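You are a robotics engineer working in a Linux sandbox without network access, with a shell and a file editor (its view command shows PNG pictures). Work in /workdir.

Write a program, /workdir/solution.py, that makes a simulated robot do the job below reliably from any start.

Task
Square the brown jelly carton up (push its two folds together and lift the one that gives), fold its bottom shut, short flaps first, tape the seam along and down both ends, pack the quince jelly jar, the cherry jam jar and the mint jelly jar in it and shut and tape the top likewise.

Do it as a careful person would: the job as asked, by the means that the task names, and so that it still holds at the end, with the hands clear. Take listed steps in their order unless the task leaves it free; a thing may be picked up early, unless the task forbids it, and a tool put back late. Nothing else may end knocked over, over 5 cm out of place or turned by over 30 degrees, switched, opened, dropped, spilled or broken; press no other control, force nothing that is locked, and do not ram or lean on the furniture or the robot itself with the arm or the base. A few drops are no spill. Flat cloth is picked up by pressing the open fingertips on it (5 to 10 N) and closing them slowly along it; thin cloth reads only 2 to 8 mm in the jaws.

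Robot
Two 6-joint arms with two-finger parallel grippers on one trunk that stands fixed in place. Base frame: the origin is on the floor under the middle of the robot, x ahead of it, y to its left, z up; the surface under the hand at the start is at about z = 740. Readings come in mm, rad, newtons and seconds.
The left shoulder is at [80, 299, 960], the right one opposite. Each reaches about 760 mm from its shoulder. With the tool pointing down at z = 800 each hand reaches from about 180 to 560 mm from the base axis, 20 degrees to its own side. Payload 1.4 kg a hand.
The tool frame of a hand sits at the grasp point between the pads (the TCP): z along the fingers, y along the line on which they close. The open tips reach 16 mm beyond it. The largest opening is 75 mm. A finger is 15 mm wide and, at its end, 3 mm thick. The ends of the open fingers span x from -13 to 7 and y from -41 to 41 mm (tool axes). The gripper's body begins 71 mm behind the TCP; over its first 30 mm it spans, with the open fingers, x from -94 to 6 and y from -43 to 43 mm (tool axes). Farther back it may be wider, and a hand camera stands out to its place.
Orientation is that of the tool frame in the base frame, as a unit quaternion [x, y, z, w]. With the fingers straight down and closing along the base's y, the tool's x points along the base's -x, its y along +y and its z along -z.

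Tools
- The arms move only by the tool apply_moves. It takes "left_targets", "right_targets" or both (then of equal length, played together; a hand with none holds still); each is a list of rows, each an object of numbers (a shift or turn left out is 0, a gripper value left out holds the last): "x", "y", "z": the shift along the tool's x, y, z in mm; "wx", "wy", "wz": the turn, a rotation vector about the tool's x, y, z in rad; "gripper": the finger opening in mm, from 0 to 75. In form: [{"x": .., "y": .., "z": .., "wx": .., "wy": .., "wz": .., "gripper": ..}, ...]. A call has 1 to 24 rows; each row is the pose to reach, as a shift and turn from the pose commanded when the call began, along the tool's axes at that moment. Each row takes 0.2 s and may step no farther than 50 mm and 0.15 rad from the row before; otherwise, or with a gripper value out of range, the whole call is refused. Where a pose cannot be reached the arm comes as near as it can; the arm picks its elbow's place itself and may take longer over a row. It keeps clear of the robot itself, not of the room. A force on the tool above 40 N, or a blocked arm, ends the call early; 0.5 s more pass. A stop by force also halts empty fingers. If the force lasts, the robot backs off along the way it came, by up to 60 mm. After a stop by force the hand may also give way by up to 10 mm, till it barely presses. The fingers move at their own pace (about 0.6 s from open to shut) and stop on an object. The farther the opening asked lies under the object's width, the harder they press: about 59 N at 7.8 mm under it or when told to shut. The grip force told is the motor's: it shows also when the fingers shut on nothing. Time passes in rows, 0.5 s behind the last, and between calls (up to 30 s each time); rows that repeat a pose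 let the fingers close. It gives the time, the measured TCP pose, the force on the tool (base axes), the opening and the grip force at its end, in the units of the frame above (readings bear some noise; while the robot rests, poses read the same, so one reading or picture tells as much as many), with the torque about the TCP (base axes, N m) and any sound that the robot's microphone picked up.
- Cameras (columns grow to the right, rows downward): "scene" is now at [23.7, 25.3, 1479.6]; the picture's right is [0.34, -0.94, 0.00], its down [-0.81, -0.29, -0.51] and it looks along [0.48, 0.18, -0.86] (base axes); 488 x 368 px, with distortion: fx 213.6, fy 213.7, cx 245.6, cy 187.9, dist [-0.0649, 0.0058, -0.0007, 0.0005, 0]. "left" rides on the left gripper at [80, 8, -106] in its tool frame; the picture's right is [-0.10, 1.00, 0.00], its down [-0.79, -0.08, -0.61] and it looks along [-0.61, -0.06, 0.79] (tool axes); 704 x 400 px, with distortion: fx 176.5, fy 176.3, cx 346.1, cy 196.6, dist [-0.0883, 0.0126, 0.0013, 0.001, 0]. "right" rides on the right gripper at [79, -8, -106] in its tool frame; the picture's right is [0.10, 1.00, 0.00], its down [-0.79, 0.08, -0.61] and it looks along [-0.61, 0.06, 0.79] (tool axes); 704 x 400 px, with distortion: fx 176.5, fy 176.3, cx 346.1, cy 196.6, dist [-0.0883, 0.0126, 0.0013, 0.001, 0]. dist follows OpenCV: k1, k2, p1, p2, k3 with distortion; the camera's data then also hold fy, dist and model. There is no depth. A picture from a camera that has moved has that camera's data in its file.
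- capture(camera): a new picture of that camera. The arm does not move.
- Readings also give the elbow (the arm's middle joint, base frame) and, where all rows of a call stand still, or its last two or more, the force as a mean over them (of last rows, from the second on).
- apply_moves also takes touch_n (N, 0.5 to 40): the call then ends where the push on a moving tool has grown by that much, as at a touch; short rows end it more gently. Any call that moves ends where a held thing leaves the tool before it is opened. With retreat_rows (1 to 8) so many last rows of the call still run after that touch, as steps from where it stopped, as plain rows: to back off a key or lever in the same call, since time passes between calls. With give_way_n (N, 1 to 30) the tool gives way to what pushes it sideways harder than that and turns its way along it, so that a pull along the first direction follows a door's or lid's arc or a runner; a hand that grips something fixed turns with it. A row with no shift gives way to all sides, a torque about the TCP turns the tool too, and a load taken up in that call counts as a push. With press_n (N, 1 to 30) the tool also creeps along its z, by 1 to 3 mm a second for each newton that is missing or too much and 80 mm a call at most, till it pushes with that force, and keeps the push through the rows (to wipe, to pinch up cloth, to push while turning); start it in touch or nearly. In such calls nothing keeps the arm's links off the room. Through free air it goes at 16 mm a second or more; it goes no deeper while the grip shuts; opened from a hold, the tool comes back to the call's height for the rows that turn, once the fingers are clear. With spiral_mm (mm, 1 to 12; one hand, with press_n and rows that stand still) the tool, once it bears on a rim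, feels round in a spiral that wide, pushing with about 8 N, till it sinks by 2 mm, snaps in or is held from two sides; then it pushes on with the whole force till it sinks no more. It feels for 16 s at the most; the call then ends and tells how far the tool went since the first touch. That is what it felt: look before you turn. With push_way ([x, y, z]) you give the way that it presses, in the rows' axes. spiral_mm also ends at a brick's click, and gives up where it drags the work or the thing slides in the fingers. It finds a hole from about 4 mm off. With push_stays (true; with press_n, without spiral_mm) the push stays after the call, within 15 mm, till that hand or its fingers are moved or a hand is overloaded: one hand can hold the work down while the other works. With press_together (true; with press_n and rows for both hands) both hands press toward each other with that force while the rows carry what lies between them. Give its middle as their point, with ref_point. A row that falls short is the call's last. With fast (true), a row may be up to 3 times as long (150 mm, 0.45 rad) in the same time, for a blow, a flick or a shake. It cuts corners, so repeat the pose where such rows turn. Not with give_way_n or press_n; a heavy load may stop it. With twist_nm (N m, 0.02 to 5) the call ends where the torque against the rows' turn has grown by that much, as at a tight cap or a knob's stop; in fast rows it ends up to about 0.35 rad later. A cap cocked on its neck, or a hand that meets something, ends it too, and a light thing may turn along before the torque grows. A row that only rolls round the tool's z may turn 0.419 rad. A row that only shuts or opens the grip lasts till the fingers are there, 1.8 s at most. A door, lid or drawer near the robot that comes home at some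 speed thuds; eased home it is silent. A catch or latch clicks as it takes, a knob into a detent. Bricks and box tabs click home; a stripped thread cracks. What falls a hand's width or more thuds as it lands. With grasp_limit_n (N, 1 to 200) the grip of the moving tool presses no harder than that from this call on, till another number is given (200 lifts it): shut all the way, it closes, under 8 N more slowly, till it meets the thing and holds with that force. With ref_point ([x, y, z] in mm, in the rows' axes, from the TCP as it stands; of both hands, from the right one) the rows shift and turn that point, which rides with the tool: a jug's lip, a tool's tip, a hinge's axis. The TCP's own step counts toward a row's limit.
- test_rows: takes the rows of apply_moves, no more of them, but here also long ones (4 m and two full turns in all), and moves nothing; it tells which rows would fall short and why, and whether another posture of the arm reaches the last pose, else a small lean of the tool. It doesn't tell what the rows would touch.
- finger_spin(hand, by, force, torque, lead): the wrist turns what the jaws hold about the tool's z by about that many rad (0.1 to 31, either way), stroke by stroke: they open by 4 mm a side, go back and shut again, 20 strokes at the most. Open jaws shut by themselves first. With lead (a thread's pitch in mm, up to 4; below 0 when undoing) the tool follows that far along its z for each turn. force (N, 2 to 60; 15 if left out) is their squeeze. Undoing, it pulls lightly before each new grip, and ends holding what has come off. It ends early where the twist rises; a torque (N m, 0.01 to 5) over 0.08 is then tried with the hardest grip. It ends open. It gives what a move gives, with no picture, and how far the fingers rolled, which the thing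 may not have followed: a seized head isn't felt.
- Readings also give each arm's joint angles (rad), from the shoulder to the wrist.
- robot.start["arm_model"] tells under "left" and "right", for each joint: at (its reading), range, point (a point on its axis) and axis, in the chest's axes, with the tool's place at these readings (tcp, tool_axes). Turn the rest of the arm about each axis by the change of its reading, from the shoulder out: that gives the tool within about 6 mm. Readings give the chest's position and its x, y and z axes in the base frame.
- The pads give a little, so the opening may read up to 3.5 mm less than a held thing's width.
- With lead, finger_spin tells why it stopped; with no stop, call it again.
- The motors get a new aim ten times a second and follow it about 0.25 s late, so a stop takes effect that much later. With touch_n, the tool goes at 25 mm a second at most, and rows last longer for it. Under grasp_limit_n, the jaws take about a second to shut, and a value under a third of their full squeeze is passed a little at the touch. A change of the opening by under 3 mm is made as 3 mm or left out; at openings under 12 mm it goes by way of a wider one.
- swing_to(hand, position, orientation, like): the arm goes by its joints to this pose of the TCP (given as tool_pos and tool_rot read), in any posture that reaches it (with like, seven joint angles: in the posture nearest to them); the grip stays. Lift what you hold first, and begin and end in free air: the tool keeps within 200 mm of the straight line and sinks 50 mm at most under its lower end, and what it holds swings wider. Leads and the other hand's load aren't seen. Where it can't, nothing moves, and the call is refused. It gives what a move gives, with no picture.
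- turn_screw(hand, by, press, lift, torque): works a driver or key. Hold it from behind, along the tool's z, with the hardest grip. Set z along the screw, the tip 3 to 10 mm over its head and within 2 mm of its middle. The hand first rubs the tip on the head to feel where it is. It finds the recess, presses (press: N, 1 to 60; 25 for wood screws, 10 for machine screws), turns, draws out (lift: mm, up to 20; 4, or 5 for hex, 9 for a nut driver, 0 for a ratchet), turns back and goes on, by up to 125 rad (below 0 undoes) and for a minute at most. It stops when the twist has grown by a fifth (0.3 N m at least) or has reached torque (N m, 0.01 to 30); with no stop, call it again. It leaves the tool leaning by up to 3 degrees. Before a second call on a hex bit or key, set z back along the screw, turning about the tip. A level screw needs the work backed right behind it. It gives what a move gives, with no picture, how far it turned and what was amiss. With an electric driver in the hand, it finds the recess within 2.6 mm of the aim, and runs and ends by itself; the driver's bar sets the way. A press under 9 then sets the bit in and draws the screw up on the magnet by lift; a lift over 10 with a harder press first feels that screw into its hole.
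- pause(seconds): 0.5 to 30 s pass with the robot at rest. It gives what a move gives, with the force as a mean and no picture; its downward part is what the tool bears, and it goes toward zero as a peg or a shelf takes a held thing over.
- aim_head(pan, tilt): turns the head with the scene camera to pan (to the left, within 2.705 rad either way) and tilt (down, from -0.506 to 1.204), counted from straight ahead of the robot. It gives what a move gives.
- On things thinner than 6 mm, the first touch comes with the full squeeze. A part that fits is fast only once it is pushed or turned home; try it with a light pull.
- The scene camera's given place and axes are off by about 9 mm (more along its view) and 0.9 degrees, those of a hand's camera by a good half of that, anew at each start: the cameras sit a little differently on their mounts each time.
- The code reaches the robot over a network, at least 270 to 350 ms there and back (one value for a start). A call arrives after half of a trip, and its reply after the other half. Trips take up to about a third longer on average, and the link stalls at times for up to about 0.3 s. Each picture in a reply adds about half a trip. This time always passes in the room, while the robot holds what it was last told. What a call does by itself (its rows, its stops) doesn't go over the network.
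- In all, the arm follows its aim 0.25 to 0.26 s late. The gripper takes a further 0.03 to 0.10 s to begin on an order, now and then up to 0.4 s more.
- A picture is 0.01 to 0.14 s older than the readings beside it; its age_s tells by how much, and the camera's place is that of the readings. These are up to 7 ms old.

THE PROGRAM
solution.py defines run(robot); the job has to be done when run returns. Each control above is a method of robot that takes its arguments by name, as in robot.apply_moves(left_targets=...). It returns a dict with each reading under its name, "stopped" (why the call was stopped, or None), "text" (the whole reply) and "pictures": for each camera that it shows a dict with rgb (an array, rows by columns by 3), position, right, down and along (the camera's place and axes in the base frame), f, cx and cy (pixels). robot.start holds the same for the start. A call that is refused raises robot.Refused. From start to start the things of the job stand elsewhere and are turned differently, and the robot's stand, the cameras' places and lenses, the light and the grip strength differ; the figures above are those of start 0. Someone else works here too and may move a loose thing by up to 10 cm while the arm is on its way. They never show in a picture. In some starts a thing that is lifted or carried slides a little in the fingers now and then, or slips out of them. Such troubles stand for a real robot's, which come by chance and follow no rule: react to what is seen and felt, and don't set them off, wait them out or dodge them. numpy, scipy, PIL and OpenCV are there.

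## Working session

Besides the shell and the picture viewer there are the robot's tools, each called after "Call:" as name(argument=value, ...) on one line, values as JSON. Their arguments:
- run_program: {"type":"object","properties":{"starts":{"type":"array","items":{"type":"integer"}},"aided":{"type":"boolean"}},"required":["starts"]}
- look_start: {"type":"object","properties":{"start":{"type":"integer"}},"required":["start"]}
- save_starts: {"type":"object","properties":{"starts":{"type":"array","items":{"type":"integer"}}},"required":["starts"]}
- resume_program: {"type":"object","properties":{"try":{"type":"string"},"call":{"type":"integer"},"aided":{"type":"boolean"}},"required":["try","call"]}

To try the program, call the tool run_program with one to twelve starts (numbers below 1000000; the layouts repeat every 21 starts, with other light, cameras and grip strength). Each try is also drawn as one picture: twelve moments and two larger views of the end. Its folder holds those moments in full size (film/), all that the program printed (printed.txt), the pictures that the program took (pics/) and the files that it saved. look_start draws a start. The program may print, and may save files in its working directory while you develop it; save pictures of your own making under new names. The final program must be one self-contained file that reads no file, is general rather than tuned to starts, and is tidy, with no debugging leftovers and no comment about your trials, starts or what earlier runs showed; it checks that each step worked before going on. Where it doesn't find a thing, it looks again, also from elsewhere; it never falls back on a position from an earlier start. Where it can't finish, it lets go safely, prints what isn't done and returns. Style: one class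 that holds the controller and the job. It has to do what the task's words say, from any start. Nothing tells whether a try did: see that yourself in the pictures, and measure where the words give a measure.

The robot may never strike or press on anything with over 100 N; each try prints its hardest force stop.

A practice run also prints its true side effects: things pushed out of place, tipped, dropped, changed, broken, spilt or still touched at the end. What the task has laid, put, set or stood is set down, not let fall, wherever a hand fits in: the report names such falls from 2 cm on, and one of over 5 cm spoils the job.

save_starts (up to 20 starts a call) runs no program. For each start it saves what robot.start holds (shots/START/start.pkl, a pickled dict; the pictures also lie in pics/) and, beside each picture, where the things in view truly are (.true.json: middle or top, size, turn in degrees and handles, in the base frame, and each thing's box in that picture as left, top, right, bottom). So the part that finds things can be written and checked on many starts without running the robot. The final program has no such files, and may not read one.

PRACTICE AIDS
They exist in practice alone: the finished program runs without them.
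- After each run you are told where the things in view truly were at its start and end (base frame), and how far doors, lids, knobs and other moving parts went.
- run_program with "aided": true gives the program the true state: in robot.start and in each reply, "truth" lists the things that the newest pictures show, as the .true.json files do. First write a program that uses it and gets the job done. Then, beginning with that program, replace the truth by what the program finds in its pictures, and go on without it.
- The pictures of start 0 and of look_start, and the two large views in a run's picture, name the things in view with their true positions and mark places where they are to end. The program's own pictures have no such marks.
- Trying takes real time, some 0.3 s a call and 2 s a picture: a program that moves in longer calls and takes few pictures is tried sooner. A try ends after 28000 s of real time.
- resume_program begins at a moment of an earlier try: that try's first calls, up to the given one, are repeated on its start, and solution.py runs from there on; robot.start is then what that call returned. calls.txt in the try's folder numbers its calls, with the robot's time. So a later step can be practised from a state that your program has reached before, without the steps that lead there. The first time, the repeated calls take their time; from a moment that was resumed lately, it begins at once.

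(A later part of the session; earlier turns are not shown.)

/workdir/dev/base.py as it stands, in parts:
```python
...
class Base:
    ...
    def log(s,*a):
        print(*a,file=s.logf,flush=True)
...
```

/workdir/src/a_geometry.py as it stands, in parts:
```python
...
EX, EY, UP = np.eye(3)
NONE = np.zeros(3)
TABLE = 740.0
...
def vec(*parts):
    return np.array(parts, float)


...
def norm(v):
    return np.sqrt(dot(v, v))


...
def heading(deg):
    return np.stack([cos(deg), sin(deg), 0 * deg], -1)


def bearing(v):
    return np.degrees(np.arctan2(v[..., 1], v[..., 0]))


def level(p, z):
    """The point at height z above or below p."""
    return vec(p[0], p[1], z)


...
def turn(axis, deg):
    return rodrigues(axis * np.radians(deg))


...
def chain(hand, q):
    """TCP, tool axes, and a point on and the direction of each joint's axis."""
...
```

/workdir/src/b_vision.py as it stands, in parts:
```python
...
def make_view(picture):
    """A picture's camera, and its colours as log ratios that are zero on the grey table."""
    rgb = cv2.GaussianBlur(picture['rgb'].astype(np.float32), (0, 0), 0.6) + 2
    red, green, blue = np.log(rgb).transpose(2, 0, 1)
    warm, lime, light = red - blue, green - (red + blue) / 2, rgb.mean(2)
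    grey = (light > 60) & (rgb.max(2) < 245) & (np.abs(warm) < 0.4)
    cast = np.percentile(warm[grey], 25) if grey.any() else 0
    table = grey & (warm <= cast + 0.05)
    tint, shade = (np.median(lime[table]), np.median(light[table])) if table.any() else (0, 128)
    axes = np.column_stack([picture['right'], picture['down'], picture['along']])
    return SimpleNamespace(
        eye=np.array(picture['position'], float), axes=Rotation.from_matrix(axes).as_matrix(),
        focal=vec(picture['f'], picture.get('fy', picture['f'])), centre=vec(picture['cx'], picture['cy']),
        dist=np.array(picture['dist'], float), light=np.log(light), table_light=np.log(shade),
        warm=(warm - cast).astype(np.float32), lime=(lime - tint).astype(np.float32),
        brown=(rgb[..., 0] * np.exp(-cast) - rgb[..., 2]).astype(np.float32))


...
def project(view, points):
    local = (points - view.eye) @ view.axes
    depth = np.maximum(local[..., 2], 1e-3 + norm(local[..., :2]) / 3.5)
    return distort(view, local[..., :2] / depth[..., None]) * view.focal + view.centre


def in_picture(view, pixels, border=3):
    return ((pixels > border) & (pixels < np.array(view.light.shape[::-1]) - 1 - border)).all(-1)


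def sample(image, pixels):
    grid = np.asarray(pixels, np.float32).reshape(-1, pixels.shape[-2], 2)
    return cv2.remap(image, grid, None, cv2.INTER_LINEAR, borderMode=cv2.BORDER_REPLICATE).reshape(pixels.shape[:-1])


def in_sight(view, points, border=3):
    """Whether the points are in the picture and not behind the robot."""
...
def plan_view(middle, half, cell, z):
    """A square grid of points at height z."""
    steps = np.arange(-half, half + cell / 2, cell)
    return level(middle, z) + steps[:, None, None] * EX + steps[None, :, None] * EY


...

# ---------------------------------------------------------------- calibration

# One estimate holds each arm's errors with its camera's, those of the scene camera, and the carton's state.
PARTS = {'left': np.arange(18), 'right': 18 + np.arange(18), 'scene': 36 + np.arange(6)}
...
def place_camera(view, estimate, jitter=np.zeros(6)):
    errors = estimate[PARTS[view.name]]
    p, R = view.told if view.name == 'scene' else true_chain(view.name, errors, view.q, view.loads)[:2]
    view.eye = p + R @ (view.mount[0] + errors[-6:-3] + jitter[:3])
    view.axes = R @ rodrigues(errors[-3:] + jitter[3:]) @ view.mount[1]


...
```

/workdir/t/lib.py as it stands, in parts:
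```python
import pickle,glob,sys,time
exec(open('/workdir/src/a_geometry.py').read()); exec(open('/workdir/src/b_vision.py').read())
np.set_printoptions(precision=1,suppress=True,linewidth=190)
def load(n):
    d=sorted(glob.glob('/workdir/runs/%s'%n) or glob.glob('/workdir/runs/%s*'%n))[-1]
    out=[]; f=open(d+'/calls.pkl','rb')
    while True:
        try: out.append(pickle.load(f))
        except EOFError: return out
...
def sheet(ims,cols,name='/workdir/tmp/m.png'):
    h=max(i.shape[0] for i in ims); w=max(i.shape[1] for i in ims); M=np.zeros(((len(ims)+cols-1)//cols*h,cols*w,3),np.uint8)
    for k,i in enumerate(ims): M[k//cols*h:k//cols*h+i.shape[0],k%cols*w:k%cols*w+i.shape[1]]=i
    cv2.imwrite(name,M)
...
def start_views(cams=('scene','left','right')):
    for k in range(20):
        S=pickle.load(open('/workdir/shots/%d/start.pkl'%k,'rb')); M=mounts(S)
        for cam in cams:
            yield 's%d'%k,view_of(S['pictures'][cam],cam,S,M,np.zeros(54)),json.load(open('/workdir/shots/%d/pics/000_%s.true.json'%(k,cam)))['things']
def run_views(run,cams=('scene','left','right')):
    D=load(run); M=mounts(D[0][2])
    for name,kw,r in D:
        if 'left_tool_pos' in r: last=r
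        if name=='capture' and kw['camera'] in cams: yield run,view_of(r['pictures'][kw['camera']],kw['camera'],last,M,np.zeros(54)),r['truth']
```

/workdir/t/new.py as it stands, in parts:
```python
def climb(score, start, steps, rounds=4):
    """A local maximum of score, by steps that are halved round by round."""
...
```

View /workdir/tmp/m.png

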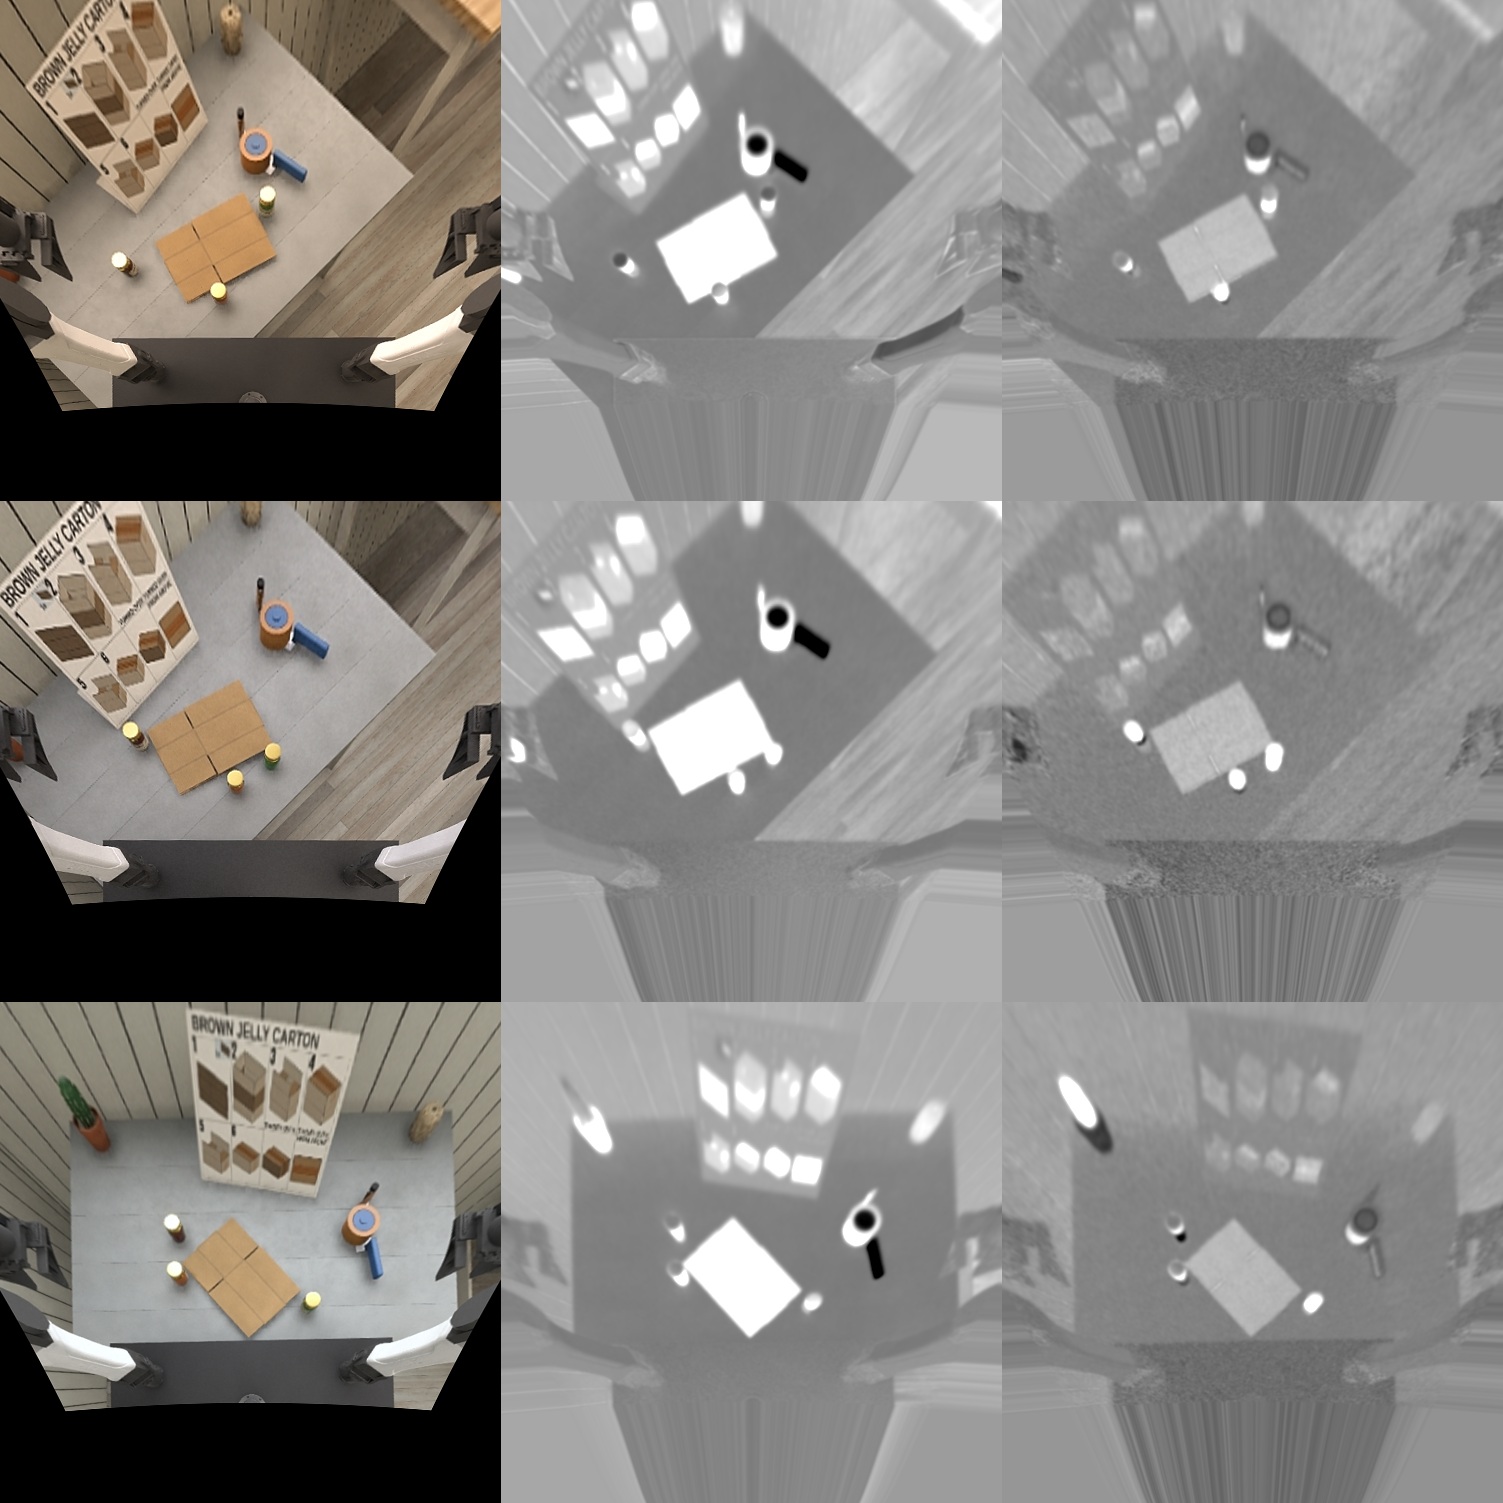

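```bash
cd /workdir; python3 - <<'E'
s=open('/workdir/src/a_geometry.py').read()
s+='''

# ---------------------------------------------------------------- jars and tape gun

JAR_TOP, JAR_RADIUS = TABLE + 72, 27
# The gun's own axes: x from the handle to the head, y toward the roll, z along the roll's axle.
GUN_HEIGHT, GUN_WEIGHT = TABLE + 29, 4.7
HANDLE, HUB, ROLLER, GUN_BALANCE = vec(-90, -17.5, 0), vec(35, 9, 24), vec(141.5, -50.5, 0), vec(14, 3, 0)
GUN_BALLS = vec([35, 9, 0, 58], [100, -25, 0, 36], [138, -45, 0, 30], [-30, 8, 0, 30], [-55, -17.5, 0, 22],
                [-95, -17.5, 0, 22], [-135, -17.5, 0, 22])


def lying_axes(yaw, side=1):
    """Axes of the gun as it lies on either side."""
    return turn(UP, yaw) * [1, side, side]
'''
open('/workdir/src/a_geometry.py','w').write(s)
new='''def climb(score, start, steps):
    """A local maximum of score and its height, found by steps that are halved again and again."""
    best, top = start, score(start)
    for size in np.repeat([1, 1 / 2, 1 / 4, 1 / 8], [12, 4, 4, 4]):
        trials = best + size * np.r_[np.diag(steps), -np.diag(steps)]
        scores = [score(trial) for trial in trials]
        if max(scores) > top:
            best, top = trials[np.argmax(scores)], max(scores)
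    return best, top


def ramp(value, low, high):
    return np.clip((value - low) / (high - low), 0, 1).astype(np.float32)


def look_up(view, image, points):
    """The image at points in space, zero where they are out of sight."""
    return sample(image, project(view, points)) * in_sight(view, points)


def edge_strength(view, inside, outside):
    pixels = project(view, np.stack([inside, outside], -2))
    return np.mean(sum(np.diff(sample(image, pixels)) ** 2 for image in (view.light, view.warm, view.lime)) ** 0.25)


def find_jars(view, middle, half):
    """Standing jars near a place, by their gold or glaring lids, the clearest first."""
    gold = ramp(view.lime - 0.15 * view.warm, 0.03, 0.07) * ramp(view.warm - 1.3 * view.lime, 0, 0.1)
    lid = np.maximum(gold, ramp(view.light - view.table_light, 0.3, 0.45))
    grid, disc = plan_view(middle, half, 4, JAR_TOP), norm(plan_view(NONE, 24, 4, 0)) < 23
    filled = cv2.filter2D(sample(lid, project(view, grid)), -1, disc / disc.sum())
    places, filled = grid[filled > 0.6], filled[filled > 0.6]
    if not len(places):
        return []
    away = bearing(places - view.eye)[:, None]
    spokes = heading(away + np.arange(-110, 111, 10))
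    scores = (filled - sample(lid, project(view, places[:, None] + 37 * spokes)).mean(1)) * in_sight(view, places)
    jars = []
    while scores.max() > 0.55:
        k = scores.argmax()
        gap = 0.8 * norm(places[k] - view.eye) / view.focal[0]
        inside, outside = (JAR_RADIUS - gap) * spokes[k], (JAR_RADIUS + gap) * spokes[k]
        at = level(climb(lambda xy: edge_strength(view, level(xy, JAR_TOP) + inside, level(xy, JAR_TOP) + outside),
                         places[k, :2], vec(1, 1))[0], JAR_TOP)
        body = project(view, at - 26 * heading(away[k] + np.arange(-45, 46, 15)) - np.r_[22:66:6][:, None, None] * UP)
        jars.append(SimpleNamespace(at=at, score=scores[k], green=np.percentile(sample(view.lime, body), 70),
                                    orange=np.percentile(sample(view.brown, body), 70)))
        scores[norm(places - places[k]) < 48] = 0
    return jars


def find_gun(view, middle, half):
    """The lying tape gun near a place, by its blue handle and hub and its roll: (x, y, yaw) and side, or None."""
    blue, orange = ramp(-view.warm, 0.1, 0.25), ramp(view.warm, 0.3, 0.45)
    patch = plan_view(NONE, 80, 5, 0).reshape(-1, 3)
    bar, hub, ring = patch[np.abs(patch[:, 1]) <= 35], patch[norm(patch) < 35], patch[np.abs(norm(patch) - 44) < 7]
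    weight = np.clip(np.minimum(1.4 - np.abs(bar[:, 1]) / 18, 5 - np.abs(bar[:, 0]) / 14), -0.5, 1)
    weight /= weight.clip(0).sum()

    def score(pose, side):
        R = lying_axes(pose[2], side)
        handle = level(pose, GUN_HEIGHT)
        top = level(handle + R @ (HUB - HANDLE), GUN_HEIGHT + HUB[2])
        return (look_up(view, blue, handle + bar @ R.T) @ weight + 0.6 * look_up(view, blue, top + hub).mean()
                + 0.4 * look_up(view, orange - blue, top + ring).mean()) / 2

    grid = plan_view(middle, half, 6, GUN_HEIGHT)
    mask = (sample(blue, project(view, grid)) > 0.5) & in_picture(view, project(view, grid))
    _, labels, stats, _ = cv2.connectedComponentsWithStats(mask.astype(np.uint8))
    spots = [grid[labels == k].mean(0)[:2] for k in np.argsort(-stats[:, 4])[:6] if k and stats[k, 4] > 20]
    guesses = [np.r_[spot, yaw] for spot in spots for yaw in range(0, 360, 15)]
    found, top = None, 0.45
    for side in (1, -1) if guesses else ():
        pose, height = climb(lambda pose: score(pose, side), max(guesses, key=lambda pose: score(pose, side)),
                             vec(6, 6, 3))
        if height > top:
            found, top = (np.r_[pose[:2] - (lying_axes(pose[2], side) @ HANDLE)[:2], pose[2]], side), height
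    return found


def bare_table(view, grid):
    """Which points of a plan view show the grey table."""
    pixels = project(view, grid)
    warm, lime, light = (sample(cv2.GaussianBlur(image, (0, 0), 1), pixels)
                         for image in (view.warm, view.lime, view.light - view.table_light))
    return (np.abs(warm) < 0.1) & (np.abs(lime) < 0.05) & (light > -0.6) & (light < 0.4) & in_sight(view, grid)
'''
s=open('/workdir/src/b_vision.py').read()
s=s.replace("\n\n# ---------------------------------------------------------------- calibration","\n\n"+new+"\n\n# ---------------------------------------------------------------- calibration")
s=s.replace("table_light=np.log(shade)","table_light=float(np.log(shade))")
open('/workdir/src/b_vision.py','w').write(s)
E
cat > t/t7.py <<'E'
exec(open('/workdir/t/lib.py').read())
import itertools
for n,v,T in itertools.chain(start_views(('scene',)),*[run_views(r) for r in('062_start2','062_start10','062_start20')]):
    J=find_jars(v,vec(450,0),700); out=[]
    tj={t['name'][0]:np.array(t['centre']) for t in T if 'jar' in t['name']}; hit=set()
    for j in J:
        k=min(tj,key=lambda k:norm((tj[k]-j.at)[:2])) if tj else None
        if k and norm((tj[k]-j.at)[:2])<35: hit.add(k); out.append('%s %.2f g%.2f o%.0f'%(k,j.score,j.green,j.orange))
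        else: out.append('FALSE %.2f %s'%(j.score,j.at[:2].round()))
    out+=['MISS %s'%k for k in tj if k not in hit and in_sight(v,level(tj[k],812))]
    print(n,'|'.join(out))
est,cov,M,data=pickle.load(open('/workdir/tmp/states.pkl','rb')); E=[];G=[];miss=0
for n,v,T in run_views('006_start6'):
    place_camera(v,est)
    for t in T:
        c=np.array(t.get('centre',[0,0,0]))+[1,-4.8,0]
        if norm(c-v.eye)>450 and v.name!='scene': continue
        if 'jar' in t['name'] and in_sight(v,level(c,812),15):
            J=find_jars(v,c,130); J=sorted(J,key=lambda j:norm(j.at-c))
            if J: E.append(np.r_[(J[0].at-c)[:2],len(J)])
            else: miss+=1
        if 'gun' in t['name'] and in_sight(v,c,15):
            g=find_gun(v,c,300); G.append(np.r_[g[0]-np.r_[c[:2],t['yaw']],g[1]] if g else np.zeros(4))
print(np.array(E).T,miss); print(np.array(G).T)
E
python3 t/t7.py
```

```text
s0 q 1.00 g0.02 o53|c 0.99 g0.01 o8|FALSE 0.88 [844. 105.]|FALSE 0.75 [ 654. -624.]|FALSE 0.71 [ 161. -563.]|FALSE 0.60 [ 954. -182.]
s1 c 0.88 g0.03 o33|q 0.85 g0.01 o71|m 0.84 g0.14 o21|FALSE 0.77 [ 927. -614.]|FALSE 0.58 [ 791. -692.]
s2 FALSE 0.81 [ 844. -210.]|FALSE 0.78 [ 608. -616.]|q 0.63 g0.01 o28
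s3 FALSE 0.85 [570. 631.]|q 0.78 g0.03 o34|MISS m
s4 q 0.99 g-0.01 o43|FALSE 0.83 [ 575. -652.]|FALSE 0.76 [ 824. -214.]|c 0.61 g0.01 o11
s5 m 1.00 g0.21 o7|c 1.00 g-0.05 o22|FALSE 0.82 [ 586. -558.]
s6 c 0.94 g0.04 o32|m 0.90 g0.14 o16|FALSE 0.80 [ 682. -710.]|FALSE 0.76 [924. 518.]|FALSE 0.59 [735. 697.]
s7 m 0.99 g0.37 o7|FALSE 0.84 [814. -11.]|FALSE 0.59 [ 870. -273.]|FALSE 0.58 [858. 579.]|FALSE 0.58 [734. 699.]|FALSE 0.55 [ 818. -312.]
s8 c 0.92 g0.01 o25|FALSE 0.60 [790. 691.]|FALSE 0.60 [968. 575.]|FALSE 0.58 [ 625. -697.]|FALSE 0.57 [964. 267.]
s9 c 1.00 g0.03 o19|m 0.93 g0.35 o10|FALSE 0.67 [900. 118.]|FALSE 0.58 [641. 507.]
s10 q 1.00 g-0.01 o48|FALSE 0.76 [ 869. -346.]
s11 q 0.86 g0.03 o41|m 0.69 g0.16 o20|c 0.64 g-0.05 o24
s12 m 0.93 g0.22 o20|c 0.90 g0.03 o21|q 0.84 g0.02 o39|FALSE 0.80 [ 894. -401.]
s13 m 1.00 g0.13 o13|q 0.99 g-0.02 o37|FALSE 0.75 [ 564. -700.]
s14 m 1.00 g0.13 o14|q 0.95 g0.05 o42|c 0.85 g-0.03 o14|FALSE 0.81 [ 978. -144.]|FALSE 0.59 [ 988. -432.]|FALSE 0.56 [ 735. -691.]
s15 c 1.00 g-0.01 o22|m 0.99 g0.16 o3|q 0.99 g0.04 o42|FALSE 0.57 [ 840. -533.]|FALSE 0.56 [ 665. -692.]
s16 q 0.94 g0.04 o40|FALSE 0.62 [ 830. -292.]
s17 c 0.99 g-0.01 o3|FALSE 0.89 [1078.  265.]|FALSE 0.82 [1086. -401.]|FALSE 0.74 [ 993. -204.]|FALSE 0.66 [1146.  609.]|FALSE 0.61 [970. 689.]|FALSE 0.61 [ 512. -306.]|FALSE 0.59 [1004. -511.]|FALSE 0.58 [1050. -471.]|FALSE 0.58 [ 837. -694.]|FALSE 0.55 [1107.  611.]|MISS m
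s18 c 0.99 g0.02 o25|q 0.99 g0.03 o69|FALSE 0.76 [ 926. -474.]|FALSE 0.56 [ 736. -697.]
s19 q 0.97 g0.03 o81|c 0.97 g-0.05 o35|FALSE 0.71 [ 980. -549.]|FALSE 0.57 [ 817. -689.]
062_start2 c 0.76 g0.03 o22|m 0.73 g0.16 o24|q 0.59 g0.01 o26
062_start2 c 0.92 g0.03 o23|m 0.78 g0.16 o22|q 0.64 g0.00 o37
062_start2 c 0.88 g0.03 o23|m 0.79 g0.16 o23|MISS q
062_start10 q 1.00 g-0.02 o51|m 1.00 g0.38 o7|c 0.96 g0.03 o29
062_start10 m 1.00 g0.35 o8|q 1.00 g-0.01 o53|MISS c
062_start10 q 1.00 g-0.01 o53|m 1.00 g0.36 o9|c 0.99 g0.03 o32
062_start20 m 0.83 g0.11 o21|c 0.71 g-0.01 o29|q 0.71 g-0.01 o66
062_start20 m 0.94 g0.12 o15|c 0.90 g-0.04 o26|q 0.84 g-0.01 o64
062_start20 m 0.98 g0.12 o20|c 0.89 g-0.02 o26|q 0.88 g-0.01 o63
[[ -2.   -0.5  -3.5  -2.5  -6.5  -3.5  -7.8  -0.5  -2.2  -5.   -1.5   1.8  -5.5  -7.1  -6.6 -29.9  -3.   -2.5  -2.1  -2.4  -3.5  -0.6  -1.8  -8.   -2.5  -4.2  -3.5  -1.9  -3.   -5.1  -1.2
   -3.8  -1.6   4.1  -2.   -5.   -5.   -9.5  -2.2  -7.4 -32.    0.   -6.6  -4.2  -5.9   1.2  -3.    1.6  -2.2  -5.   -7.1  -1.    0.9  -1.1]
 [ -1.6   0.6   1.5  -2.2   2.    8.    2.2  10.2   4.5   3.6   3.2   4.4 -12.1  -2.8   4.2  21.    3.8  -4.1  -0.1  -0.1   0.9  -0.1   2.4  -0.6   9.6   3.2  -0.2  -0.9   0.4  -4.2   2.8
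   -0.9  -6.8   0.1  -4.5  -0.8  -5.4  -2.9  -6.1 -11.8  -6.5  -4.8   0.    2.5  -6.6  -8.8  -3.1   2.5  -3.8  -5.2  -3.5   6.2   4.   -4. ]
 [  1.    1.    1.    1.    1.    1.    1.    1.    1.    1.    1.    1.    1.    1.    1.    1.    1.    1.    1.    1.    1.    1.    1.    1.    1.    1.    1.    1.    1.    1.    1.
    1.    1.    1.    1.    1.    1.    1.    1.    1.    1.    1.    1.    1.    1.    1.    1.    1.    1.    1.    1.    1.    1.    1. ]] 1
[[  -0.8 -172.9    0.5    0.     0.     0.    -4.4  -20.3   -4.4]
 [   1.5  -65.4   -0.2    0.     0.     0.     3.7    0.8   -0.9]
 [   0.9  179.8    1.6    0.     0.     0.     0.9  176.8   -0.2]
 [   1.     1.     1.     0.     0.     0.     1.    -1.     1. ]]
```

```bash
cd /workdir; cat > t/t8.py <<'E'
exec(open('/workdir/t/lib.py').read())
est,cov,M,data=pickle.load(open('/workdir/tmp/states.pkl','rb')); ims=[]; gi=[]
def warp(v,c,half,cell,z):
    P=plan_view(c,half,cell,z)[::-1,::-1]
    return cv2.remap(v.rgb[...,::-1].copy(),project(v,P).astype(np.float32),None,cv2.INTER_CUBIC),P
for n,v,T in run_views('006_start6'):
    place_camera(v,est)
    for t in T:
        c=np.array(t.get('centre',[0,0,0]))+[1,-4.8,0]
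        if norm(c-v.eye)>450 and v.name!='scene': continue
        if 'jar' in t['name'] and in_sight(v,level(c,812),15):
            J=sorted(find_jars(v,c,130),key=lambda j:norm(j.at-c)); im,P=warp(v,c,60,.8,812)
            if J: d=(J[0].at-c)/.8; cv2.circle(im,(int(75-d[1]),int(75-d[0])),34,(0,0,255))
            cv2.putText(im,'%d %d'%(norm((c-v.eye)[:2]),v.eye[2]-812),(1,10),0,.4,(255,0,0)); ims.append(im)
        if 'gun' in t['name'] and in_sight(v,c,15):
            im,P=warp(v,c,225,1.5,769); im[~in_sight(v,P.reshape(-1,3)).reshape(P.shape[:2]),2]=255; gi.append(im)
sheet(ims[:30],10); a=cv2.imread('/workdir/tmp/m.png'); sheet(gi,5); b=cv2.imread('/workdir/tmp/m.png'); cv2.imwrite('/workdir/tmp/m.png',np.vstack([a[:,:1500],b[:,:1500]]))
E
python3 t/t8.py
```

```text
(no output)
```

View /workdir/tmp/m.png

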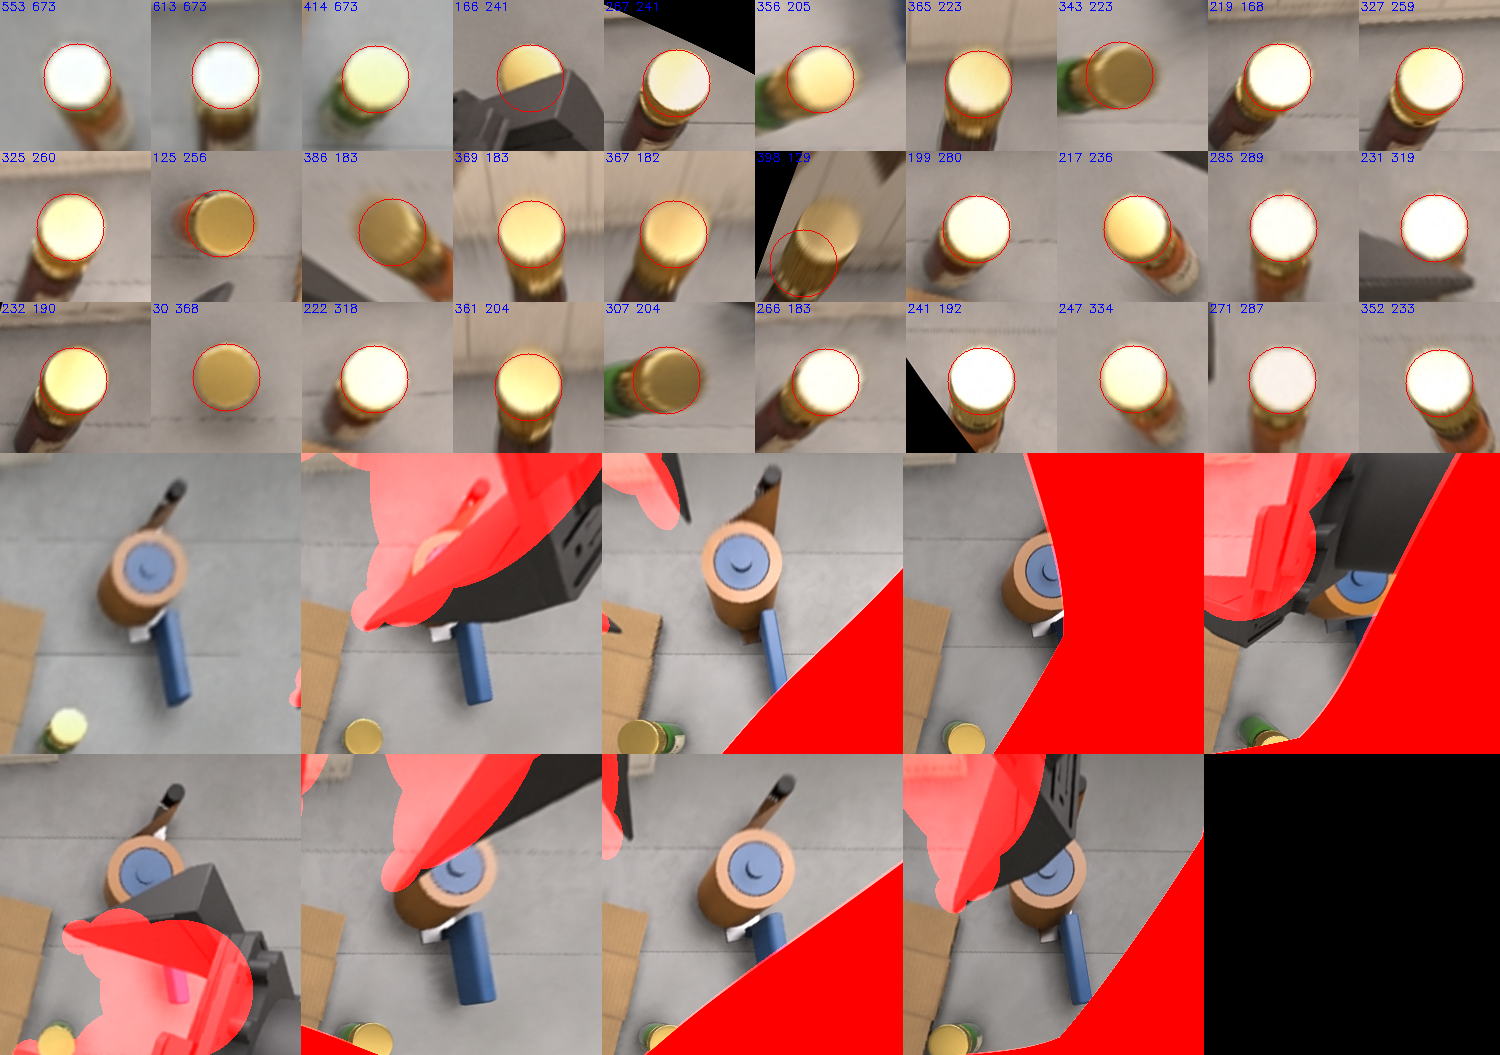

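```bash
cd /workdir; for f in e12 e13 e14 e15 e16 e17 e26 e27; do echo "#### $f"; cat dev/$f.py | cut -c1-260; done; for r in 010 016; do echo "== $r"; cut -c1-170 runs/${r}_start6/log.txt | grep -v ANG | head -48; done
```

```text
#### e12
def run(robot):
    c=Base(robot,6,('016','square2')); c.quiet=True
    o,C,t=true_carton(c); X=C[:,0].copy(); X[2]=0; half=113
    c.move('right',c.goal['right'][0]+[0,-120,0]); c.move('left',c.goal['left'][0]+[0,0,100])
    fw=np.cross(UP,X)
    def hands(a,lift,gap,F):
        Q=rot(-X,a+38); m=o+lift*UP
        RR=frame(unit(-X+0.5*(Q@fw)),Q@UP); RL=side(1,60,X)
        return {'left':(tcp(m-(half+gap)*X,RL),RL,0,(TIP,F*X)),'right':(tcp(m+(half+gap)*X,RR),RR,60,(TIP,-F*X))}
    w=hands(0,0,40,0)
    for h in HANDS: c.joint(h,w[h][0]+[0,0,100],w[h][1],w[h][2])
    both(c,w); c.quiet=False
    for F in(6,14):
        both(c,hands(0,0,-1,0),step=15); both(c,hands(0,0,0,F)); true_carton(c); c.look('left','right')
        for z in(10,20,30):
            both(c,hands(0,z,0,F),step=4); true_carton(c)
        c.last=c.r.pause(seconds=2); c.take(c.last); c.log(c.last['left_mean force'],c.last['right_mean force']); true_carton(c)
        both(c,hands(0,0,0,F),step=5); both(c,hands(0,0,15,0)); o,C,t=true_carton(c)
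#### e13
def run(robot):
    c=Base(robot,6,('022','clamped')); c.quiet=True
    o,C,t=true_carton(c); X=X2=np.array([0,-1.,0])
    both(c,clamp(np.array([400,0,830.]),X,-50,0,8,20),step=10); o=np.array([400,0,818.]); both(c,clamp(o,X,-50,0,8,20),step=5); both(c,clamp(o,X,-50,0,0,20),clamp(o,X,-50,25,0,20),step=10)
    o,C,t=true_carton(c); X=C[:,0].copy(); X[2]=0; c.save('centred')
    o,C,t=turn(c,o,X,[390,0,866],X2,905,90,-50,keep=True); c.look('scene')
    if abs(C[2,1])<0.95: return
    both(c,clamp(o+40*UP,X2,10,40,0,25))
    c.save('stood')
    X=C[:,0].copy(); X[2]=0
    def short(a,out=0,r=58,F=0):
        w={}
        for h,s in(('left',1),('right',-1)):
            t=np.radians(a); i=s*X; way=UP*np.cos(t)+i*np.sin(t); n=UP*np.sin(t)-i*np.cos(t)
            z=lean(i,np.interp(a,[0,90,140],[60,45,30])); R=frame(z,np.cross(z,-i))
            w[h]=(tcp(o+46.75*UP-110*i+r*way+(3+out)*n,R),R,20,(TIP,-F*n))
        return w
    both(c,short(0,30))
    c.quiet=False
    for A in((0,15,30,45),(60,75,90)):
        both(c,*[short(a,F=min(2,a/30)) for a in A]); true_carton(c)
    both(c,short(80),short(60),short(40),short(25,10)); true_carton(c); c.look('scene')
    both(c,*[short(a,F=2) for a in(60,80,100,115)]); true_carton(c)
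    both(c,short(100),short(80),short(60),short(40,10)); true_carton(c)
    both(c,*[short(a,F=2) for a in(60,80,100,120,130,140)]); true_carton(c); c.look('scene')
    both(c,short(120),short(100),short(80),short(70,10),short(50,20,70)); true_carton(c); c.look('scene')
    c.save('shorts')
#### e14
def run(robot):
    c=Base(robot,6,('008','ready')); c.quiet=True
    for h in HANDS: c.move(h,c.goal[h][0]+[0,0,60])
    t=np.array([400,-110,753.]); R=side(-1,15)
    c.move('right',tcp(t+30*UP,R),R); c.move('right',tcp(t-2*UP,R)); c.move('right',tcp(t,R),push=(TIP,-25*UP))
    i=np.array([0,-1.,0]); d=np.array([1.,0,0])
    for lam,rho,g in((55,0,40),(40,25,40),(55,25,40),(45,45,40),(25,20,40),(-30,0,40),(0,30,0),(0,45,0)):
        z=lean(i,lam); R=frame(z,np.cross(z,-i))
        if lam>0: R=R@rot(UP,rho)
        else: R=rot(i,rho)@R
        pts=[np.array([x,s*(g/2+1.5),16]) for x in(-10,5) for s in(-1,1)]; pt=min(pts,key=lambda p:(R@p)[2])
        p=np.array([370,100,751.]); at=lambda q:q-R@pt
        c.move('left',at(p+25*UP),R,g); c.move('left',at(p-2*UP)); c.move('left',at(p),push=(pt,-8*UP)); out=[]
        for k in(1,0):
            c.path({'left':[(at(p+k*50*d),R,None,(pt,-8*UP))]},step=6); P,RR=c.pose('left')
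            out+=[(P+RR@pt-p-k*50*d).round(),c.force('left').round(1)]
        c.log(lam,rho,g,*out,c.truth['left wall']['centre'])
        c.move('left',at(p+25*UP))
    R=side(1,15); p=np.array([400,100,751.]); c.move('left',tcp(p+25*UP,R),R,0); c.move('left',tcp(p-2*UP,R))
    for k in(0,50,0):
        c.path({'left':[(tcp(p+k*d,R),R,0,(TIP,-15*UP))],'right':[(tcp(t+k*d,side(-1,15)),side(-1,15),0,(TIP,-15*UP))]},step=6)
        c.log(c.force('left').round(1),c.force('right').round(1),c.truth['left wall']['centre'])
#### e15
def run(robot):
    c=Base(robot,6,('022','clamped')); c.quiet=True
    o,C,t=true_carton(c); X=np.array([0,-1.,0]); a0=-50; F=8
    def st():
        m,C,t=true_carton(c)
        for h in HANDS:
            p,R=c.pose(h); g=c.last[h+'_grip_width']/2
            c.log('     ',h[0],[(C.T@(p+R@[0,s*g,16]-m)).round().tolist() for s in(-1,1)],c.force(h).round(1),np.degrees(Rot.from_matrix(R@c.goal[h][1].T).as_rotvec()).round(1))
    o=np.array([400,0,830.]); both(c,clamp(o,X,a0,0,F),step=10); st()
    c.last=c.r.pause(seconds=20); c.take(c.last); st()
    o[2]=818; both(c,clamp(o,X,a0,0,F),step=5); both(c,clamp(o,X,a0,0,0),clamp(o,X,a0,20,0),step=10); st()
    for a,beta in((-20,8),(-20,20)):
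        c.log('a',a,'beta',beta)
        both(c,clamp(o,X,a,20,0,beta)); both(c,clamp(o,X,a,2,0,beta),step=6); st()
        for F in(2,4,6,8):
            both(c,clamp(o,X,a,2,F,beta)); st()
            if c.mem['open']<72: break
        c.look('left','right')
        both(c,clamp(o,X,a,2,0,beta),clamp(o,X,a,20,0,beta),step=10); st()
#### e16
def run(robot):
    c=Base(robot,6,('025','spun')); c.quiet=True
    o,C,t=true_carton(c)
    c.path({h:[(c.goal[h][0]+[0,s*40,0],c.goal[h][1],0)] for h,s in(('left',1),('right',-1))})
    i=np.cross(dirn(0),UP); o=np.array([390,0,866.])
    both(c,clamp(o+25*UP,i,0,50,0,15,78,70)); both(c,clamp(o+25*UP,i,0,0,0,15,78,70),step=12); both(c,clamp(o+25*UP,i,0,0,3,15,78,70)); true_carton(c)
    both(c,clamp(o+25*UP,i,0,0,0,15,78,70),clamp(o+25*UP,i,0,25,0,15,78,70),step=12); o,C,t=true_carton(c); c.save('aligned')
    c.quiet=False
    fold(c,o,i,76.5,50.5,[0],out=25)
    for A in([0,10],[20],[30,40],[55,70],[85]): fold(c,o,i,76.5,50.5,A)
    c.look('scene'); true_carton(c); c.save('longs')
    fold(c,o,i,76.5,50.5,[70,50,30],F=0); c.look('scene'); true_carton(c)
#### e17
def run(robot):
    c=Base(robot,6,('024','stood')); c.quiet=True
    o,C,t=true_carton(c); X=C[:,0].copy(); X[2]=0
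    fold(c,o,X,111.5,46.75,[0],out=30,g=20); fold(c,o,X,111.5,46.75,[0,30,60,90,100],g=20)
    c.last=c.r.pause(seconds=30); c.take(c.last); true_carton(c); c.log(c.force('left'))
    o,C,t=fold(c,o,X,111.5,46.75,[80,60,40,20],g=20,F=0); X=C[:,0].copy(); X[2]=0
    m=np.cross(UP,X); O=o+50.5*UP; c.quiet=False
    def go(*W,**kw): both(c,*W,**kw); true_carton(c)
    both(c,straddle(O,X,m,(40,45),(-26,75),back=75)); go(straddle(O,X,m,(40,45),(-26,75),r=30)); c.look('scene','left'); c.save('over')
    go(straddle(O,X,m,(50,20),(-16,50),r=40,FA=(0,4)),straddle(O,X,m,(52,-3),(-14,27),FA=(0,7)),step=12); c.look('left')
    for al in(10,20,30,40):
        t=np.radians(al); k=min(1,al/20)
        go(straddle(O,X,m,(52,-3),(35*np.sin(t)-12*(1-al/40),35*np.cos(t)-6*(1-al/40)),FA=(-3*k,7),FB=(3*k,3*k*np.tan(t))),step=8,astep=0.06)
    c.look('scene','left'); c.save('half')
    for al in(50,60,75,90):
        t=np.radians(al); B=np.array([40*np.sin(t),40*np.cos(t)+2]); A=np.array([B[0]+np.interp(al,[50,90],[55,70]),np.interp(al,[50,75,90],[8,5,0])])
        go(straddle(O,X,m,A,B,FB=(1,6)),step=8,astep=0.06)
    c.look('scene','left'); c.save('long1')
#### e26
def run(robot):
    c=Base(robot,6,('039','placed')); c.quiet=True
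    P={'left':np.array([430,330,740.]),'right':np.array([380,-250,740.])}
    def show():
        r=c.r.pause(seconds=1); c.last=r
        for h in HANDS:
            q=c.q(h); e=q-ik(h,*c.cmd[h])[0]; p,R,O,A=axes(h,q); F=np.array(r[h+'_ft_force']); M=np.array(r[h+'_moment'])
            c.log(h[0],'KPe',(KP*e).round(2),'rep',(A*(np.cross(p-O,F)/1000+M)).sum(1).round(2),F,M,c.force(h).round(1),tip_now(c,h)[0].round())
    for az,ln in((0,50),(45,40)):
        AZ={'left':-az,'right':az}
        for h in HANDS: c.joint(h,*poke(P[h]+70*UP,AZ[h],ln)[:3])
        both(c,{h:poke(P[h]+10*UP,AZ[h],ln) for h in HANDS}); show()
        for F in(3,10,20,28,10):
            both(c,{h:poke(P[h]+4*UP,AZ[h],ln,0,-F*UP) for h in HANDS},step=10); c.log(az,F); show()
        both(c,{h:poke(P[h]+70*UP,AZ[h],ln) for h in HANDS})
#### e27
def run(robot):
    c=Base(robot,6,('039','placed')); c.quiet=True
    h='left'; P=np.array([430,330,744.])
    def go(name,FF,dx=None):
        p0,R0=c.cmd[h]; W=[poke(P+(np.array([dx[k],0,0]) if dx else 0),-20,52,0,-F*UP) for k,F in enumerate(FF)]
        n=len(c.r._f.name); ok=c.path({h:W}); p,R=c.meas(h); p1,R1=c.cmd[h]
        c.log(name,FF,ok,'lag %.0f mm %.2f rad'%(np.linalg.norm(p1-p),Rot.from_matrix(R1.T@R).magnitude()),(c.q(h)-ik(h,p1,R1)[0]).round(2),c.last['left_ft_force'],(c.last['stopped'] or '')[:30])
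    c.joint(h,*poke(P+70*UP,-20,52)[:3]); both(c,{h:poke(P+8*UP,-20,52)}); both(c,{h:poke(P,-20,52)},step=2)
    for top in(10,12,14,16,18):
        go('hold',[top]*8); go('off',[0])
    for F in(5,10,14,18,22): go('inc',[F])
    c.path({'right':[(c.goal['right'][0]+[0,0,k],c.goal['right'][1],0) for k in range(10)]}); c.log(c.last['stopped'],c.last['left_ft_force'])
    go('hold',[22]*2); go('hold',[22]*4); go('off',[0])
    for F in(5,10,14,18,22): go('inc',[F])
    go('off',[0])
== 010
#40 l [408 189 751] err [ 0 -2  1] [-1  0  0] F [ 3 11  1] [ 0 10  1] g 0.0
#40 r [ 408 -207  756] err [-2  4  0] [1 0 0] F [  2 -10  -1] [ 0 -9 -1] g 0.0
#41 l [408 189 751] err [ 1 -3  1] [-1  0  0] F [-2 11  3] [ 0 12  0] g 0.0
#41 r [ 408 -207  768] err [-2  3 -2] [1 0 0] F [  2 -11  -2] [  0 -11  -2] g 0.0
    [('left wall', 2.0, [409.0, 102.0, 750.0]), ('back wall', 178.0, [409.0, -83.0, 757.0])]
#42 l [408 189 751] err [ 1 -3  2] [-1  0  0] F [ 6 14 -1] [ 1 15  0] g 0.0
#42 r [ 408 -207  768] err [-2  4 -1] [1 0 0] F [  1 -12  -1] [  0 -14  -2] g 0.0
    [('left wall', 2.0, [409.0, 102.0, 750.0]), ('back wall', 178.0, [409.0, -83.0, 758.0])]
#43 l [408 189 751] err [ 1 -5  2] [-1  0  0] F [ 1 17  1] [ 1 18 -1] g 0.0
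#43 r [ 408 -207  768] err [-2  5  1] [1 0 1] F [  2 -17  -2] [  0 -18  -2] g 0.0
    [('left wall', 5.7, [409.0, 102.0, 753.0]), ('back wall', 174.3, [410.0, -83.0, 761.0])]
#44 l [408 189 751] err [ 1 -2  1] [-1  0  0] F [-3  4  3] [0 5 1] g 0.0
#44 r [ 408 -202  791] err [ 0 -1 -3] [1 0 0] F [ 0 -4 -1] [ 0 -5  0] g 0.0
    [('left wall', 5.8, [410.0, 102.0, 757.0]), ('back wall', 174.2, [410.0, -82.0, 774.0])]
#45 l [408 189 751] err [1 1 1] [-1  0  0] F [-1  5  3] [0 5 2] g 0.0
#45 r [ 408 -181  839] err [  5 -11  -3] [-1 -1 -1] F [ 0 -9  1] [ 0 -8  1] g 0.0
    [('left wall', 5.8, [411.0, 107.0, 766.0]), ('back wall', 174.2, [414.0, -73.0, 807.0])]
#48 l [408 189 751] err [2 6 0] [0 0 0] F [0 6 3] [-1  6  3] g 0.0
#48 r [ 408 -120  879] err [ 4 -4  4] [-1  0 -1] F [ 2 -5  4] [ 0 -6  0] g 0.0
    [('left wall', 58.8, [413.0, 147.0, 809.0]), ('back wall', 121.2, [414.0, -4.0, 874.0])]
#49 l [408 189 751] err [2 7 0] [0 0 1] F [0 4 2] [-1  3  3] g 0.0
#49 r [ 408 -143  868] err [ 3 -4  1] [-1  0  0] F [-2  0  1] [ 0 -1  0] g 0.0
    [('left wall', 49.2, [414.0, 137.0, 802.0]), ('back wall', 130.8, [413.0, -24.0, 860.0])]
    [('left wall', 49.0, [414.0, 136.0, 802.0]), ('back wall', 131.0, [414.0, -24.0, 860.0])]
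#51 l [408 189 751] err [2 6 0] [0 0 1] F [0 4 1] [0 5 3] g 0.0
#51 r [408 -39 878] err [ 3  8 23] [ 5 -1  1] F [-4 -2  4] [ 0 -2  6] g 0.0
    [('left wall', 97.5, [413.0, 195.0, 821.0]), ('back wall', 82.5, [414.0, 92.0, 896.0])]
#55 l [408 189 751] err [2 6 0] [0 0 1] F [4 6 0] [0 3 3] g 0.0
#55 r [408 -81 879] err [ 5  6 21] [4 0 0] F [-1 -1  5] [-1 -1  7] g 0.0
    [('left wall', 80.6, [413.0, 173.0, 820.0]), ('back wall', 99.4, [414.0, 48.0, 894.0])]
    [('left wall', 80.6, [413.0, 173.0, 820.0]), ('back wall', 99.4, [414.0, 48.0, 894.0])]
SAVE square call 57
== 016
  CARTON [412.  17. 793.] X [-0.01 -1.   -0.  ] Y [ 1.   -0.01  0.  ] open 41.0 bb=0 bt=0 fb=0 lb=0 lt=-0 rb=-0 rt=-0
  CARTON [413. 100. 818.] X [-0.   -1.   -0.01] Y [ 1. -0.  0.] open 104.4 bb=0 bt=0 fb=0 ft=0 lb=0 lt=-0 rb=-0 rt=-0
  CARTON [413. 100. 816.] X [-0. -1.  0.] Y [ 1. -0. -0.] open 103.7 bb=0 bt=0 fb=0 ft=0 lb=0 lt=-0 rb=-0 rt=-0
  CARTON [413. 135. 796.] X [-0.   -1.    0.01] Y [ 1. -0. -0.] open 135.0 bb=0 bt=0 fb=0 ft=0 lb=0 lt=-0 rb=-0 rt=-0
[-1.88253173 -1.43906124  8.6182423 ]
  CARTON [408.  50. 818.] X [-0.01 -1.    0.  ] Y [ 1.   -0.01 -0.  ] open 82.7 bb=0 bt=0 fb=0 ft=0 lb=0 lt=-0 rb=-0 rt=-0
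SAVE square2 call 68
  CARTON [408.  51. 818.] X [ 0.01 -1.   -0.  ] Y [1.   0.01 0.  ] open 88.6 bb=0 bt=0 fb=0 ft=0 lb=0 lt=-0 rb=-0 rt=-0
  CARTON [407.  69. 822.] X [-0.01 -1.    0.04] Y [ 1.   -0.01  0.  ] open 76.5 bb=0 bt=0 fb=0 ft=1 lb=0 lt=-0 rb=-0 rt=-0
  CARTON [407.  76. 816.] X [-0.03 -1.   -0.  ] Y [ 1.   -0.03  0.  ] open 76.4 bb=0 bt=0 fb=0 ft=1 lb=0 lt=-0 rb=-0 rt=-0
  CARTON [408.  77. 816.] X [-0.02 -1.   -0.  ] Y [ 1.   -0.02 -0.  ] open 76.2 bb=0 bt=0 fb=0 ft=1 lb=0 lt=-0 rb=-0 rt=-0
  CARTON [409.  99. 818.] X [-0.03 -1.   -0.  ] Y [ 1.   -0.03  0.  ] open 86.6 bb=0 bt=0 fb=0 ft=1 lb=0 lt=-0 rb=-0 rt=-0
SAVE stood call 82
LIMIT right [ 411. -117. 1002.] [0.02 0.61 1.55 1.56 0.41 1.66] -0.05
LIMIT right [ 405. -113. 1002.] [0.04 0.6  1.56 1.53 0.42 1.57] -0.01
#87 l [411 182 922] err [-1 -4 -3] [-1  1 -1] F [0 1 0] [0 0 0] g 0.0
#87 r [406  16 922] err [-1  2 -4] [0 0 1] F [-4 -3 -1] [0 0 0] g 0.0
  CARTON [409.  93. 818.] X [-0.03 -1.    0.  ] Y [ 1.   -0.03  0.  ] open 82.1 bb=0 bt=0 fb=0 ft=1 lb=0 lt=-0 rb=-0 rt=-0
#88 l [411 160 883] err [  0 -15  20] [-5  0 -1] F [ 1  0 10] [-3 -3 12] g 0.0
#88 r [407  38 883] err [  3 -20  21] [-1  1 -2] F [ 1 -4 12] [ -4 -10  14] g 0.0
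  CARTON [408.  79. 814.] X [-0.03 -1.   -0.  ] Y [ 1.   -0.03 -0.  ] open 70.7 bb=0 bt=0 fb=0 ft=1 lb=0 lt=-0 rb=-0 rt=-0
#89 l [411 164 854] err [ -6   8 -13] [2 2 0] F [-3  1 -1] [ 0 -1 -2] g 0.0
#89 r [407  34 854] err [ -6 -16 -16] [-4  3 -1] F [1 1 1] [-1 -1  0] g 0.0
  CARTON [404. 118. 780.] X [-0.09 -1.   -0.  ] Y [ 1.   -0.09  0.  ] open 29.3 bb=0 bt=0 fb=0 ft=1 lb=0 lt=-0 rb=-0 rt=-0
#90 l [411 182 941] err [ 0  0 -4] [0 0 0] F [ 0  0 -2] [ 0  0 -1] g 0.0
#90 r [406  16 941] err [ 2  0 -2] [0 0 0] F [5 3 0] [ 0  1 -1] g 0.0
  CARTON [406. 134. 800.] X [-0.09 -1.   -0.  ] Y [ 1.   -0.09  0.  ] open 48.4 bb=0 bt=0 fb=0 ft=1 lb=0 lt=-0 rb=-0 rt=-0
#92 l [411 175 838] err [-3 13 -5] [2 1 1] F [0 2 1] [0 0 1] g 0.0
#92 r [407  23 838] err [ -1 -15  -8] [-3  1 -1] F [2 1 1] [-1  0  2] g 0.0
  CARTON [406. 128. 782.] X [-0.07 -1.   -0.07] Y [ 1.   -0.07 -0.  ] open 28.1 bb=0 bt=0 fb=0 ft=1 lb=0 lt=-0 rb=-0 rt=-0
#94 l [411 182 941] err [ 1 -1 -5] [0 0 0] F [ 1  0 -2] [ 0 -1 -2] g 0.0
#94 r [406  16 941] err [ 4  1 -3] [0 0 0] F [3 1 0] [ 1  1 -2] g 0.0
  CARTON [408. 146. 797.] X [-0.06 -1.   -0.  ] Y [ 1.   -0.06 -0.  ] open 45.7 bb=0 bt=0 fb=0 ft=1 lb=0 lt=-0 rb=-0 rt=-0
SAVE shorts call 95
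```

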